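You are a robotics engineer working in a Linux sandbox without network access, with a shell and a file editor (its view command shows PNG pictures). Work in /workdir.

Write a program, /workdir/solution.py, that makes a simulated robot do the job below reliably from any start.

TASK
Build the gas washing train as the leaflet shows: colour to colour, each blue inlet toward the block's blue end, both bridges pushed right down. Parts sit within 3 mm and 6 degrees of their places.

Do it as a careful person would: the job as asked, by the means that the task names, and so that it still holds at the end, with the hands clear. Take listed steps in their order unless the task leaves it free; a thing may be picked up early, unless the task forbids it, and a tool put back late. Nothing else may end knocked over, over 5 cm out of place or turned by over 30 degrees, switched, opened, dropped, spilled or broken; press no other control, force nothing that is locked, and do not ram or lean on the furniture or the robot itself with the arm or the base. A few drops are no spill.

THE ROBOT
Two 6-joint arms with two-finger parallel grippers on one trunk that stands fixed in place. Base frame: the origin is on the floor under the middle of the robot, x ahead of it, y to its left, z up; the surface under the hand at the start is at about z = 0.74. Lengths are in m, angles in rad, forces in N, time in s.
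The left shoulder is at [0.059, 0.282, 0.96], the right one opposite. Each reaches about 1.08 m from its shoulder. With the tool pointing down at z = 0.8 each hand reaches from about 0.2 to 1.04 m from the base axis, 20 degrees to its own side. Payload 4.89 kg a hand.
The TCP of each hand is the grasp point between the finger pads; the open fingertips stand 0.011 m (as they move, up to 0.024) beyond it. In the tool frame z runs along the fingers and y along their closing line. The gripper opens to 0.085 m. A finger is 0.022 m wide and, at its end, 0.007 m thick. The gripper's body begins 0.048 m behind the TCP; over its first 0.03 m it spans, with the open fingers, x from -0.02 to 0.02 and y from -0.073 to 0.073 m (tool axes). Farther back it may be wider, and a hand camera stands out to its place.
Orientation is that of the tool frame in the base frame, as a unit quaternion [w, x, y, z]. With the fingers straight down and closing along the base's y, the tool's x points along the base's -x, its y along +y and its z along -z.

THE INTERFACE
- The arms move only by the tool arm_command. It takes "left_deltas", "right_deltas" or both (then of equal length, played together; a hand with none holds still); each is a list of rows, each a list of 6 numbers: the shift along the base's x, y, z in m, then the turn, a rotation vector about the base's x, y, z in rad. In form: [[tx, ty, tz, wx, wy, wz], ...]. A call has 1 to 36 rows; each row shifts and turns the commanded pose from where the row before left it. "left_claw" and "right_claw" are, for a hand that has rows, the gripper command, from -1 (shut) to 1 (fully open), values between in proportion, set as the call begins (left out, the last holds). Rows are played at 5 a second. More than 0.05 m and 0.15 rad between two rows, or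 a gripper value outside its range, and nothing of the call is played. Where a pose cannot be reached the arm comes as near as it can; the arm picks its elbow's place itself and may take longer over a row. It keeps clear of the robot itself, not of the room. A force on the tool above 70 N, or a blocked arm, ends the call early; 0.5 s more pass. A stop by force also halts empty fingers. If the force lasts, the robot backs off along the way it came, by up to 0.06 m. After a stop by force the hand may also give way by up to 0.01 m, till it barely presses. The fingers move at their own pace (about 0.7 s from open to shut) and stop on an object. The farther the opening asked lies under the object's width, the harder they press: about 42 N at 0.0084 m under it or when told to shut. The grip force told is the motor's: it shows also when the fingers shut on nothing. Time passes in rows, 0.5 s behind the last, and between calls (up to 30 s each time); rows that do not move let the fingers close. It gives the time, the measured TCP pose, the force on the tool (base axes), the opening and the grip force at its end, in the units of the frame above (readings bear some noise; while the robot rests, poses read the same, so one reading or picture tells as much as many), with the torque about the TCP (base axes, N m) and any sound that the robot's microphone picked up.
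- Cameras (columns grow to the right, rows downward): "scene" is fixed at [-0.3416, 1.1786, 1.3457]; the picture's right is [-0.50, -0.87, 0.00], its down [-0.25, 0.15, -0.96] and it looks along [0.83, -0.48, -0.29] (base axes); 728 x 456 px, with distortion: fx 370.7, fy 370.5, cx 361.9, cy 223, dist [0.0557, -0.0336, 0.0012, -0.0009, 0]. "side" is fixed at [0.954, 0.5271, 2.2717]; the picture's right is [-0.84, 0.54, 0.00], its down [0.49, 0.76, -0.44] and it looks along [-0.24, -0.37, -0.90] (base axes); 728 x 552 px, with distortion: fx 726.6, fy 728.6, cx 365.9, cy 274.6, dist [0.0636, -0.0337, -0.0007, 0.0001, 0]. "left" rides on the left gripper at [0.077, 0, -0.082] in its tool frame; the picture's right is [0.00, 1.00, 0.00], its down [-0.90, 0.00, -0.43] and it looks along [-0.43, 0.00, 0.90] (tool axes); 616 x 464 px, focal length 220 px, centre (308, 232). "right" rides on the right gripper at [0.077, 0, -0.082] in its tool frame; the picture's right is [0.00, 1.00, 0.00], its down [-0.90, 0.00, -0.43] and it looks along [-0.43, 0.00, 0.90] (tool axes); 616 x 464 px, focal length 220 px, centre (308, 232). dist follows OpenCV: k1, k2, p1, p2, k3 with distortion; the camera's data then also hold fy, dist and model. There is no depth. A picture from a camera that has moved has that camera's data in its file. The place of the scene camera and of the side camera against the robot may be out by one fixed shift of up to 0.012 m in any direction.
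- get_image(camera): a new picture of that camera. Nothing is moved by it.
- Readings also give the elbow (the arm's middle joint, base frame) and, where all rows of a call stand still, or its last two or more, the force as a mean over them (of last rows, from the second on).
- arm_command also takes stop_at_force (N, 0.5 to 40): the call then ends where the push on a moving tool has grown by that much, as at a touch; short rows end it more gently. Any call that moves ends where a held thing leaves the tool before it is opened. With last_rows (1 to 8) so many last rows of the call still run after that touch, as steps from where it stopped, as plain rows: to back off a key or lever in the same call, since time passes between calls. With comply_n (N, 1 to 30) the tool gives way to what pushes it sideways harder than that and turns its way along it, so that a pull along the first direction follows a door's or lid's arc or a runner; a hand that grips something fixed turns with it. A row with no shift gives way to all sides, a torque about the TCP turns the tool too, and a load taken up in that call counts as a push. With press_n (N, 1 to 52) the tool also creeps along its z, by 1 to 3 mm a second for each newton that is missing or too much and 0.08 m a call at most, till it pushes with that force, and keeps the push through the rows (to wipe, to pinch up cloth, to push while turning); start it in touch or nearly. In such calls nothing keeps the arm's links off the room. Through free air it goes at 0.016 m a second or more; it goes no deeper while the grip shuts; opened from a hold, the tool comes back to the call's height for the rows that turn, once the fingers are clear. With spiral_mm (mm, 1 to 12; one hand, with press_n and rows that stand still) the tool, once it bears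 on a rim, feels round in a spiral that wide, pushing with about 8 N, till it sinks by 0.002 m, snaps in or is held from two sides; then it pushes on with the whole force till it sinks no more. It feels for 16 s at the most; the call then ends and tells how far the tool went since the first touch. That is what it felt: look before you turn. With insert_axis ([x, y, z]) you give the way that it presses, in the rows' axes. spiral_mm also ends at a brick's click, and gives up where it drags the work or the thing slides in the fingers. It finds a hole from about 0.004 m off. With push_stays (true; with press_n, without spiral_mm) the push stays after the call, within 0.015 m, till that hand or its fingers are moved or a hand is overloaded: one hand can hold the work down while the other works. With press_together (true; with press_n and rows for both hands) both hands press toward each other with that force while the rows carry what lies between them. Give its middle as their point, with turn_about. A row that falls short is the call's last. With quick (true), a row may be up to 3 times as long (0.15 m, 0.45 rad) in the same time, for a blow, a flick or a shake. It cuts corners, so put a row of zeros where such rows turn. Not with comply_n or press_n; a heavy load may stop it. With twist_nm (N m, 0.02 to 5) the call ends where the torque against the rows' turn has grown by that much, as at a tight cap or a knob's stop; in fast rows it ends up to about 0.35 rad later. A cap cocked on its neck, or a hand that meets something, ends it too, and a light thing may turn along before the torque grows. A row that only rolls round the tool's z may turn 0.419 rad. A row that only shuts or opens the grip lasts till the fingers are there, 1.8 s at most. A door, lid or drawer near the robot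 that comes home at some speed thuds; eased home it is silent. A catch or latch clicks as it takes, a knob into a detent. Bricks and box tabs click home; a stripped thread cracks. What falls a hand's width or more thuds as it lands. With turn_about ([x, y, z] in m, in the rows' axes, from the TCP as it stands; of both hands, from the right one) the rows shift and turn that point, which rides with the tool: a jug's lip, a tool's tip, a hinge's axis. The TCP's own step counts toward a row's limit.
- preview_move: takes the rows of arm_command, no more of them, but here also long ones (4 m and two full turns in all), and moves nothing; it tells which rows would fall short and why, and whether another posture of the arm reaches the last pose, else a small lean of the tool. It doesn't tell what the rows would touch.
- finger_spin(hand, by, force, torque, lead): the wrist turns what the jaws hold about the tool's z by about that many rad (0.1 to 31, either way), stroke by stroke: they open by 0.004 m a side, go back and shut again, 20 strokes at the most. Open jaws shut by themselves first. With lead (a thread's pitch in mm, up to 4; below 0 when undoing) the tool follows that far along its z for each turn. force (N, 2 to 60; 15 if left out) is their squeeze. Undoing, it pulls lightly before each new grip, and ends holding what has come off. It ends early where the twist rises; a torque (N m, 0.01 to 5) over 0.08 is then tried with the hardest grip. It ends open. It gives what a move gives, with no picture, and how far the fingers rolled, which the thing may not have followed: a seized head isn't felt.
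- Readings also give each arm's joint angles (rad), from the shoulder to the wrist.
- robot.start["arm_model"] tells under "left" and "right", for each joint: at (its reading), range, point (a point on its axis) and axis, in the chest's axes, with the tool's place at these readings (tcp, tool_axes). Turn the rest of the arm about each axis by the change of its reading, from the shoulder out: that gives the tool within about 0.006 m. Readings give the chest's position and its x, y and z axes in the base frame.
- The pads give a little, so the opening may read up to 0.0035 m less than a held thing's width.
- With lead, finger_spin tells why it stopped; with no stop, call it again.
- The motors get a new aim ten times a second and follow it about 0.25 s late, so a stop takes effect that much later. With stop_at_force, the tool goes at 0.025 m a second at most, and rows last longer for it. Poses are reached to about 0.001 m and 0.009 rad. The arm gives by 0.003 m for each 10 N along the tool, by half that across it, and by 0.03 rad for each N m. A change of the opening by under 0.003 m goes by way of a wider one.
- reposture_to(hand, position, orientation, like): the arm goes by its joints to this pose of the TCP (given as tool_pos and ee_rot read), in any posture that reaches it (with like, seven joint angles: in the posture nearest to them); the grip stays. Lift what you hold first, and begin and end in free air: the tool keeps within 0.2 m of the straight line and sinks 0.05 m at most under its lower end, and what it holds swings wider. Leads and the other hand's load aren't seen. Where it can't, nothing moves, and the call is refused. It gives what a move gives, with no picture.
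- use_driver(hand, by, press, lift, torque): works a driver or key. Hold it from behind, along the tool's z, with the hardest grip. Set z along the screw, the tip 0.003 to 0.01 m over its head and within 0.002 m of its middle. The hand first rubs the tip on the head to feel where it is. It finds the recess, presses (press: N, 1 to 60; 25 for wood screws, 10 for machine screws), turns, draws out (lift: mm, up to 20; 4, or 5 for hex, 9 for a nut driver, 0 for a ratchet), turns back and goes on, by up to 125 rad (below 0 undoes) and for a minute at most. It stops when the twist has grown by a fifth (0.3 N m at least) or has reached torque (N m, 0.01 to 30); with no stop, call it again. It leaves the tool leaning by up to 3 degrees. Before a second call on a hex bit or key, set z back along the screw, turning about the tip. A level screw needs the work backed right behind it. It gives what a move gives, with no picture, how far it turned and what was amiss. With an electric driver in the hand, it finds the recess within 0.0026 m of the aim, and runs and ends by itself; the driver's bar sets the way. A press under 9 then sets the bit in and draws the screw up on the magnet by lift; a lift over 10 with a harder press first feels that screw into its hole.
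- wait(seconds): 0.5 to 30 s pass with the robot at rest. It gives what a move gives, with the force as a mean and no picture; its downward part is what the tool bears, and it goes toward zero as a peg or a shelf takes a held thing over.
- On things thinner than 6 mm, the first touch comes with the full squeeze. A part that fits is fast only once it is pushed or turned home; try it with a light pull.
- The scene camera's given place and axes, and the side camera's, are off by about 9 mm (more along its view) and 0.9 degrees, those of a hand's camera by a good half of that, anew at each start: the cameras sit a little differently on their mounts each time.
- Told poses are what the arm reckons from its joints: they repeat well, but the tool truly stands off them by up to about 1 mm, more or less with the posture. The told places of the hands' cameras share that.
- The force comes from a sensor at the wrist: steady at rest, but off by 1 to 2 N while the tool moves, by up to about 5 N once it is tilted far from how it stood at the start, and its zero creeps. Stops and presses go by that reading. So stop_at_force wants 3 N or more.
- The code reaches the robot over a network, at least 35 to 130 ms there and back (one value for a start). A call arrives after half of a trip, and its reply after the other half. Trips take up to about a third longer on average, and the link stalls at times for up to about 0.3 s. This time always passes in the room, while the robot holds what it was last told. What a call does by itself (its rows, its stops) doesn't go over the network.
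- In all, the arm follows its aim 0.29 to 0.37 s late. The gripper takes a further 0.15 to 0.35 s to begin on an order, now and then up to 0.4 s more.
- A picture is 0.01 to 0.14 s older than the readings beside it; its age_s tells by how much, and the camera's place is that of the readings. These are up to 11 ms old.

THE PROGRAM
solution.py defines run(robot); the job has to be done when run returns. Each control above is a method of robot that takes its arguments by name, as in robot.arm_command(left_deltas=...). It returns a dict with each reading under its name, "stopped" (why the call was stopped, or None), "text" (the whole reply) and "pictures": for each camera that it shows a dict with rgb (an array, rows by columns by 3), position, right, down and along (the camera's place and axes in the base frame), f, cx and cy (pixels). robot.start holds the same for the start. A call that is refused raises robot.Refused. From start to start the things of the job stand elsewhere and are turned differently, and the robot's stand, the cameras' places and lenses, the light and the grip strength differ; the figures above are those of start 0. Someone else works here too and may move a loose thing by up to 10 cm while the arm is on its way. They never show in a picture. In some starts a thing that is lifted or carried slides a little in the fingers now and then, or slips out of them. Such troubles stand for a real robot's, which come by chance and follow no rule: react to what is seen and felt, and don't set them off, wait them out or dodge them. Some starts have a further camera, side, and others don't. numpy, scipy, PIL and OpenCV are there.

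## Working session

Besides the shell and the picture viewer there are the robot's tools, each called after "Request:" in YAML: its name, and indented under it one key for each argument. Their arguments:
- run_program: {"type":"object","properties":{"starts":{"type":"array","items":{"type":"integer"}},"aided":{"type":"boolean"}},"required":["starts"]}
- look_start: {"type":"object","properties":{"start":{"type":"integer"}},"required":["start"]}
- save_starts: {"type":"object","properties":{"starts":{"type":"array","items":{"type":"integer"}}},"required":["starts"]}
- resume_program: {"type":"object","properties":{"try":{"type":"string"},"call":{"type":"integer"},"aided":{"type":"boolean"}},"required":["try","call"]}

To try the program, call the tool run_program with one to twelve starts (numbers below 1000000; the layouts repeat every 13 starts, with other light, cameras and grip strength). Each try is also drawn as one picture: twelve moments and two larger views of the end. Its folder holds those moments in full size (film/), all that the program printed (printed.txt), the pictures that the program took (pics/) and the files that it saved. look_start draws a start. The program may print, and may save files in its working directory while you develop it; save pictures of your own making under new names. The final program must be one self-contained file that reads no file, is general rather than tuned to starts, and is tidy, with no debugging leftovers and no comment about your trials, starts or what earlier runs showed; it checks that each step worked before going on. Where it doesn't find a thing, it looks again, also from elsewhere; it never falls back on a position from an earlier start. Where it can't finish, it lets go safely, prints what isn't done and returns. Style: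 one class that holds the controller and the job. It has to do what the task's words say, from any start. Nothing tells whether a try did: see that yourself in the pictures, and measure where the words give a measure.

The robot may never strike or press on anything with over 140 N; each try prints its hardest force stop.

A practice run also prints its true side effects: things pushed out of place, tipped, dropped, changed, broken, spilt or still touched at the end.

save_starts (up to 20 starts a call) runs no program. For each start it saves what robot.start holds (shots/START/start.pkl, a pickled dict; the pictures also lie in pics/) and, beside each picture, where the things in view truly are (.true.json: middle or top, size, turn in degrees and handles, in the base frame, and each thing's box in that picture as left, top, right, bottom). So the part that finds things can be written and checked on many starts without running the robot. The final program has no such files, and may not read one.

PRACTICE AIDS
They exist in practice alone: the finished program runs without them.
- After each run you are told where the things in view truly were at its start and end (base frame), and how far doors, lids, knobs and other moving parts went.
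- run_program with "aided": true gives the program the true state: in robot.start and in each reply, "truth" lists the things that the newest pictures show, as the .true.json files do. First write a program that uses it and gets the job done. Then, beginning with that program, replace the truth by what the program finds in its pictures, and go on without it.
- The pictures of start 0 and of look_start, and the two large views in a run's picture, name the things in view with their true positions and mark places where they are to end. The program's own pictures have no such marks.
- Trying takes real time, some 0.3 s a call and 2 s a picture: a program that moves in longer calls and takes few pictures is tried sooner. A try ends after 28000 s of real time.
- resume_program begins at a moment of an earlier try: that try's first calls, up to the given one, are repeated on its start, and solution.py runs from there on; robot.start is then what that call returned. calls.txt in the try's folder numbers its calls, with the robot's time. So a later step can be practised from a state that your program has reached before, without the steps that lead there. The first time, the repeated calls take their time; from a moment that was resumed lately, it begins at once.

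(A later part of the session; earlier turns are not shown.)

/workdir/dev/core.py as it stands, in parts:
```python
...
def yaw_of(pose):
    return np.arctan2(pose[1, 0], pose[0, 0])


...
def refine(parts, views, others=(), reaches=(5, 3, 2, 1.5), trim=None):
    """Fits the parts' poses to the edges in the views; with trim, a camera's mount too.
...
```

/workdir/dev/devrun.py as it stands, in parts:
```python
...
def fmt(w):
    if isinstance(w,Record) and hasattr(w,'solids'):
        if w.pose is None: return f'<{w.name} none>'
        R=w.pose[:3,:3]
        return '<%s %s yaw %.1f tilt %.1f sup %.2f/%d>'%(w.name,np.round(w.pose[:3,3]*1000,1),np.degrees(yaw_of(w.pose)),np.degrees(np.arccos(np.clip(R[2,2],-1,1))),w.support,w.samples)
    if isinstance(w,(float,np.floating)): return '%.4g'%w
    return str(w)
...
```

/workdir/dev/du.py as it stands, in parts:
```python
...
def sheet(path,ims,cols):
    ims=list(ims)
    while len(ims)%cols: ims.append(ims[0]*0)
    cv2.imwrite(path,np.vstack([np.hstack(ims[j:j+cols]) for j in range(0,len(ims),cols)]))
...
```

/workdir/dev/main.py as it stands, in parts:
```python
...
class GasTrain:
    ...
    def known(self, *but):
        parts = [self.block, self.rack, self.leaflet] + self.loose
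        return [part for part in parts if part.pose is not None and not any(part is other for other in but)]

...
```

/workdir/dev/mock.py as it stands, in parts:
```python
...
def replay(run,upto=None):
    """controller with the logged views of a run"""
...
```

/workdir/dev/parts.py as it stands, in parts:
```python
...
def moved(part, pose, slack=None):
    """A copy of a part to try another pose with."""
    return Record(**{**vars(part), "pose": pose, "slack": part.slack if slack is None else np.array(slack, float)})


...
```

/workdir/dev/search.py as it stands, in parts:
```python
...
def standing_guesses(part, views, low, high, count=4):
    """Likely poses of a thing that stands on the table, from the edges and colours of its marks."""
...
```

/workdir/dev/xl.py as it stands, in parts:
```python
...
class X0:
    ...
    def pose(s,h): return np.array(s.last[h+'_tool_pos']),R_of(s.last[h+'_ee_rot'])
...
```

View /workdir/v/o.png

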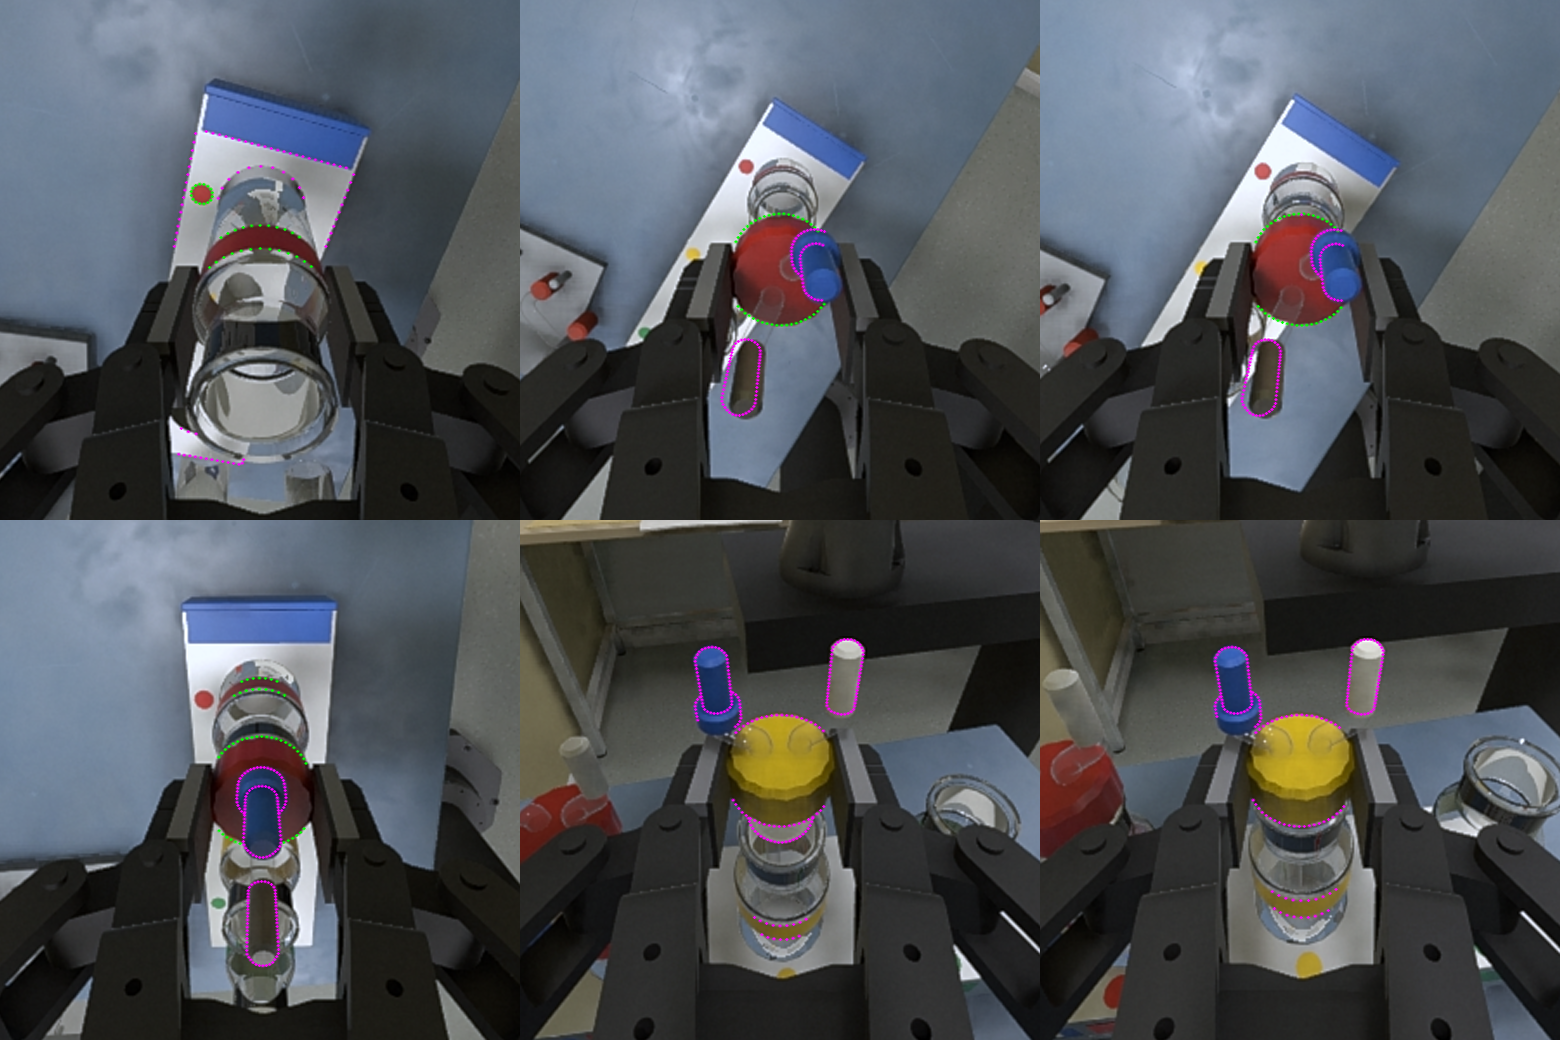

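```bash
cd /workdir; python3 - <<'E'
import sys; sys.path.insert(0,'dev')
from mock import *
import du
j=replay('008_start7',12)
V=j.all[3:12]
print(j.leaflet.pose)
mid=(j.block.pose[:3,3]+j.rack.pose[:3,3])/2
for g in standing_guesses(j.leaflet,V,np.maximum(mid-.8,(0.1,-np.inf,0)),mid+.8):
    t=moved(j.leaflet,g); refine([t],V,j.known(j.leaflet),(7,4,2,1.5)); print(g[:2,3]*1000,np.degrees(yaw_of(g)),fmt(t))
du.sheet('v/o.png',[cv2.resize(np.clip(v.image[...,::-1],0,255).astype('u1'),None,fx=.6,fy=.6,interpolation=cv2.INTER_AREA) for v in j.all[:12]],4)
D=pickle.load(open('runs/007_start7/log.pkl','rb')); print(D['poses'][2]*1000)
E
grep -i leaflet runs/007_start*/printed.txt | cut -c1-200
```

```text
None
[ 610.     -658.9655] 52.0 <leaflet [ 610. -659.  740.] yaw 52.0 tilt 0.0 sup 0.00/0>
[ 655.     -693.9655] 52.0 <leaflet [ 655. -694.  740.] yaw 52.0 tilt 0.0 sup 0.00/0>
[ 760.     -768.9655] -123.99999999999997 <leaflet [ 756.6 -766.7  740. ] yaw -125.4 tilt 0.0 sup 0.96/103>
[ 655.     -508.9655] 92.0 <leaflet [ 655. -509.  740.] yaw 92.0 tilt 0.0 sup 0.00/0>
[[-574.1907  818.7216    0.      758.4692]
 [-818.7216 -574.1907    0.     -762.6851]
 [   0.        0.     1000.      740.1417]
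 [   0.        0.        0.     1000.    ]]
runs/007_start0/printed.txt:[19 p10 t36] guess <leaflet [922.6 -12.4 740.1] yaw -78.4 tilt 0.0 sup 0.82/455>
runs/007_start0/printed.txt:[19 p10 t36] guess <leaflet [771.4 -42.8 740. ] yaw 104.8 tilt 0.0 sup 0.15/71>
runs/007_start0/printed.txt:[19 p10 t36] guess <leaflet [852.1 -28.3 740. ] yaw 101.6 tilt 0.0 sup 0.52/25>
runs/007_start0/printed.txt:[19 p10 t36] guess <leaflet [890.   -2.6 740. ] yaw 64.0 tilt 0.0 sup 0.00/0>
runs/007_start0/printed.txt:[19 p10 t36] <block [ 600.4 -120.6  740.6] yaw -45.8 tilt 0.0 sup 0.00/0> <rack [598.7  90.6 740.6] yaw -42.4 tilt 0.0 sup 0.00/0> <leaflet [922.6 -12.4 740.6] yaw -78.4 ti
runs/007_start1/printed.txt:[19 p10 t38] guess <leaflet [791.8 -58.2 740. ] yaw 91.4 tilt 0.0 sup 0.36/86>
runs/007_start1/printed.txt:[19 p10 t38] guess <leaflet [981.5 -43.9 740.1] yaw -88.7 tilt 0.0 sup 0.80/402>
runs/007_start1/printed.txt:[19 p10 t38] guess <leaflet [792.2 -72.1 740. ] yaw 91.4 tilt 0.0 sup 0.35/82>
runs/007_start1/printed.txt:[19 p10 t38] guess <leaflet [890.  -33.7 740. ] yaw 76.0 tilt 0.0 sup 0.00/0>
runs/007_start1/printed.txt:[19 p10 t38] <block [ 567.5 -204.4  740.9] yaw -36.9 tilt 0.0 sup 0.00/0> <rack [628.2  71.6 740.9] yaw -44.6 tilt 0.0 sup 0.00/0> <leaflet [981.5 -43.9 740.9] yaw -88.7 ti
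runs/007_start10/printed.txt:[19 p10 t40] guess <leaflet [ 698.3 -666.7  740.1] yaw -129.7 tilt 0.0 sup 0.94/477>
runs/007_start10/printed.txt:[19 p10 t40] guess <leaflet [ 655. -627.  740.] yaw 44.0 tilt 0.0 sup 0.00/0>
runs/007_start10/printed.txt:[19 p10 t40] guess <leaflet [ 561.7 -545.5  740. ] yaw 47.6 tilt 0.0 sup 0.17/139>
runs/007_start10/printed.txt:[19 p10 t40] guess <leaflet [ 586.  -594.3  740. ] yaw 64.8 tilt 0.0 sup 0.11/70>
runs/007_start10/printed.txt:[19 p10 t40] <block [ 404.2 -533.8  741.3] yaw -89.4 tilt 0.0 sup 0.00/0> <rack [ 543.9 -356.2  741.3] yaw -90.1 tilt 0.0 sup 0.00/0> <leaflet [ 698.3 -666.7  741.3] yaw -
runs/007_start11/printed.txt:[19 p10 t40] guess <leaflet [ 670.  -732.7  740.1] yaw -131.4 tilt 0.0 sup 0.95/449>
runs/007_start11/printed.txt:[19 p10 t40] guess <leaflet [ 559.6 -654.7  740. ] yaw 64.3 tilt 0.0 sup 0.07/67>
runs/007_start11/printed.txt:[19 p10 t40] guess <leaflet [ 606.9 -686.9  740. ] yaw 46.0 tilt 0.0 sup 0.21/19>
runs/007_start11/printed.txt:[19 p10 t40] guess <leaflet [ 620.  -659.7  740. ] yaw 28.0 tilt 0.0 sup 0.00/0>
runs/007_start11/printed.txt:[19 p10 t40] <block [ 377.3 -557.2  740.1] yaw -85.6 tilt 0.0 sup 0.00/0> <rack [ 550.4 -400.3  740.1] yaw -85.9 tilt 0.0 sup 0.00/0> <leaflet [ 670.  -732.7  740.1] yaw -
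runs/007_start2/printed.txt:[19 p10 t37] guess <leaflet [900.4 -67.3 740. ] yaw 116.5 tilt 0.0 sup 0.12/17>
runs/007_start2/printed.txt:[19 p10 t37] guess <leaflet [927.3 -62.3 740.2] yaw -82.2 tilt 0.0 sup 0.92/443>
runs/007_start2/printed.txt:[19 p10 t37] guess <leaflet [817.3 -82.5 740. ] yaw 105.5 tilt 0.0 sup 0.10/62>
runs/007_start2/printed.txt:[19 p10 t37] guess <leaflet [ 863.7 -115.6  740. ] yaw 97.8 tilt 0.0 sup 0.62/21>
runs/007_start2/printed.txt:[19 p10 t37] <block [ 651.6 -186.8  741.1] yaw -38.7 tilt 0.0 sup 0.00/0> <rack [620.3  70.5 741.1] yaw -48.6 tilt 0.0 sup 0.00/0> <leaflet [927.3 -62.3 741.1] yaw -82.2 ti
runs/007_start3/printed.txt:[19 p10 t39] guess <leaflet [938.6 -56.7 740.1] yaw -83.2 tilt 0.0 sup 0.82/425>
runs/007_start3/printed.txt:[19 p10 t39] guess <leaflet [837.7 -76.1 740. ] yaw 96.6 tilt 0.0 sup 0.69/16>
runs/007_start3/printed.txt:[19 p10 t39] guess <leaflet [815.3 -75.3 740. ] yaw 82.4 tilt 0.0 sup 0.27/11>
runs/007_start3/printed.txt:[19 p10 t39] guess <leaflet [774.3 -86.  740. ] yaw 97.5 tilt 0.0 sup 0.07/44>
runs/007_start3/printed.txt:[19 p10 t39] <block [ 581.3 -169.9  740. ] yaw 154.4 tilt 0.0 sup 0.00/0> <rack [640.2  60.7 740. ] yaw -45.1 tilt 0.0 sup 0.00/0> <leaflet [938.6 -56.7 740. ] yaw -83.2 ti
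runs/007_start4/printed.txt:[19 p10 t37] guess <leaflet [814.8 -97.2 740. ] yaw 95.2 tilt 0.0 sup 0.06/63>
runs/007_start4/printed.txt:[19 p10 t37] guess <leaflet [958.  -77.9 740.1] yaw -82.4 tilt 0.0 sup 0.86/438>
runs/007_start4/printed.txt:[19 p10 t37] guess <leaflet [890.  -85.4 740. ] yaw 92.0 tilt 0.0 sup 0.00/0>
runs/007_start4/printed.txt:[19 p10 t37] guess <leaflet [ 819.1 -164.8  740. ] yaw 100.1 tilt 0.0 sup 0.16/56>
runs/007_start4/printed.txt:[19 p10 t37] <block [ 642.5 -142.3  740.5] yaw -46.3 tilt 0.0 sup 0.00/0> <rack [639.   61.2 740.5] yaw -45.3 tilt 0.0 sup 0.00/0> <leaflet [958.  -77.9 740.5] yaw -82.4 ti
runs/007_start5/printed.txt:[19 p10 t40] guess <leaflet [ 676. -700.  740.] yaw -127.8 tilt 0.0 sup 0.93/425>
runs/007_start5/printed.txt:[19 p10 t40] guess <leaflet [ 557.8 -613.1  740. ] yaw 55.8 tilt 0.0 sup 0.15/82>
runs/007_start5/printed.txt:[19 p10 t40] guess <leaflet [ 530.7 -608.6  740. ] yaw 55.3 tilt 0.0 sup 0.13/92>
runs/007_start5/printed.txt:[19 p10 t40] guess <leaflet [ 610.6 -628.8  740. ] yaw 32.1 tilt 0.0 sup 0.06/32>
runs/007_start5/printed.txt:[19 p10 t40] <block [ 338.7 -525.2  739. ] yaw 93.1 tilt 0.0 sup 0.00/0> <rack [ 544.5 -406.8  739. ] yaw -89.7 tilt 0.0 sup 0.00/0> <leaflet [ 676. -700.  739.] yaw -127.8
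runs/007_start6/printed.txt:[19 p10 t41] guess <leaflet [ 716.7 -721.5  740.2] yaw -127.7 tilt 0.0 sup 0.92/439>
runs/007_start6/printed.txt:[19 p10 t41] guess <leaflet [ 579.2 -632.4  740. ] yaw 59.6 tilt 0.0 sup 0.10/73>
runs/007_start6/printed.txt:[19 p10 t41] guess <leaflet [ 660. -662.  740.] yaw 36.0 tilt 0.0 sup 0.00/0>
runs/007_start6/printed.txt:[19 p10 t41] guess <leaflet [ 599.1 -597.2  740. ] yaw 56.5 tilt 0.0 sup 0.11/93>
runs/007_start6/printed.txt:[19 p10 t41] <block [ 389.7 -568.1  741.2] yaw -92.8 tilt 0.0 sup 0.00/0> <rack [ 544.1 -406.6  741.2] yaw -89.8 tilt 0.0 sup 0.00/0> <leaflet [ 716.7 -721.5  741.2] yaw -1
runs/007_start7/printed.txt:[19 p10 t40] guess <leaflet [ 614.  -661.4  740. ] yaw 51.9 tilt 0.0 sup 0.08/37>
runs/007_start7/printed.txt:[19 p10 t40] guess <leaflet [ 660.  -692.1  740. ] yaw 52.0 tilt 0.0 sup 0.00/0>
runs/007_start7/printed.txt:[19 p10 t40] guess <leaflet [ 758.5 -762.7  740.1] yaw -125.0 tilt 0.0 sup 0.91/397>
runs/007_start7/printed.txt:[19 p10 t40] guess <leaflet [ 659.8 -507.4  740. ] yaw 92.2 tilt 0.0 sup 0.06/144>
runs/007_start7/printed.txt:[19 p10 t40] <block [ 419.5 -569.9  740.1] yaw 84.7 tilt 0.0 sup 0.00/0> <rack [ 595.2 -457.6  740.1] yaw -89.9 tilt 0.0 sup 0.00/0> <leaflet [ 758.5 -762.7  740.1] yaw -12
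runs/007_start8/printed.txt:[19 p10 t38] guess <leaflet [ 841.5 -161.3  740. ] yaw 94.5 tilt 0.0 sup 0.37/70>
runs/007_start8/printed.txt:[19 p10 t38] guess <leaflet [1029.4 -148.5  739.9] yaw -85.6 tilt 0.0 sup 0.97/393>
runs/007_start8/printed.txt:[19 p10 t38] guess <leaflet [ 837.9 -116.3  740. ] yaw 94.4 tilt 0.0 sup 0.35/77>
runs/007_start8/printed.txt:[19 p10 t38] guess <leaflet [ 935.  -157.1  740. ] yaw 94.4 tilt 0.0 sup 0.62/16>
runs/007_start8/printed.txt:[19 p10 t38] <block [ 665.1 -215.3  740.1] yaw -53.9 tilt 0.0 sup 0.00/0> <rack [697.2  -7.  740.1] yaw -50.3 tilt 0.0 sup 0.00/0> <leaflet [1029.4 -148.5  740.1] yaw -85.6
runs/007_start9/printed.txt:[19 p10 t38] guess <leaflet [ 951.5 -315.3  740.1] yaw -120.8 tilt 0.0 sup 0.89/451>
runs/007_start9/printed.txt:[19 p10 t38] guess <leaflet [765.  124.5 740. ] yaw -175.7 tilt 0.0 sup 0.16/38>
runs/007_start9/printed.txt:[19 p10 t38] guess <leaflet [805.1 127.9 740. ] yaw -175.3 tilt 0.0 sup 0.17/41>
runs/007_start9/printed.txt:[19 p10 t38] guess <leaflet [710.  119.2 740. ] yaw -175.5 tilt 0.0 sup 0.17/40>
runs/007_start9/printed.txt:[19 p10 t38] <block [ 646.8 -123.2  739.6] yaw -90.3 tilt 0.0 sup 0.00/0> <rack [794.1   7.6 739.6] yaw -87.6 tilt 0.0 sup 0.00/0> <leaflet [ 951.5 -315.3  739.6] yaw -120.
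```

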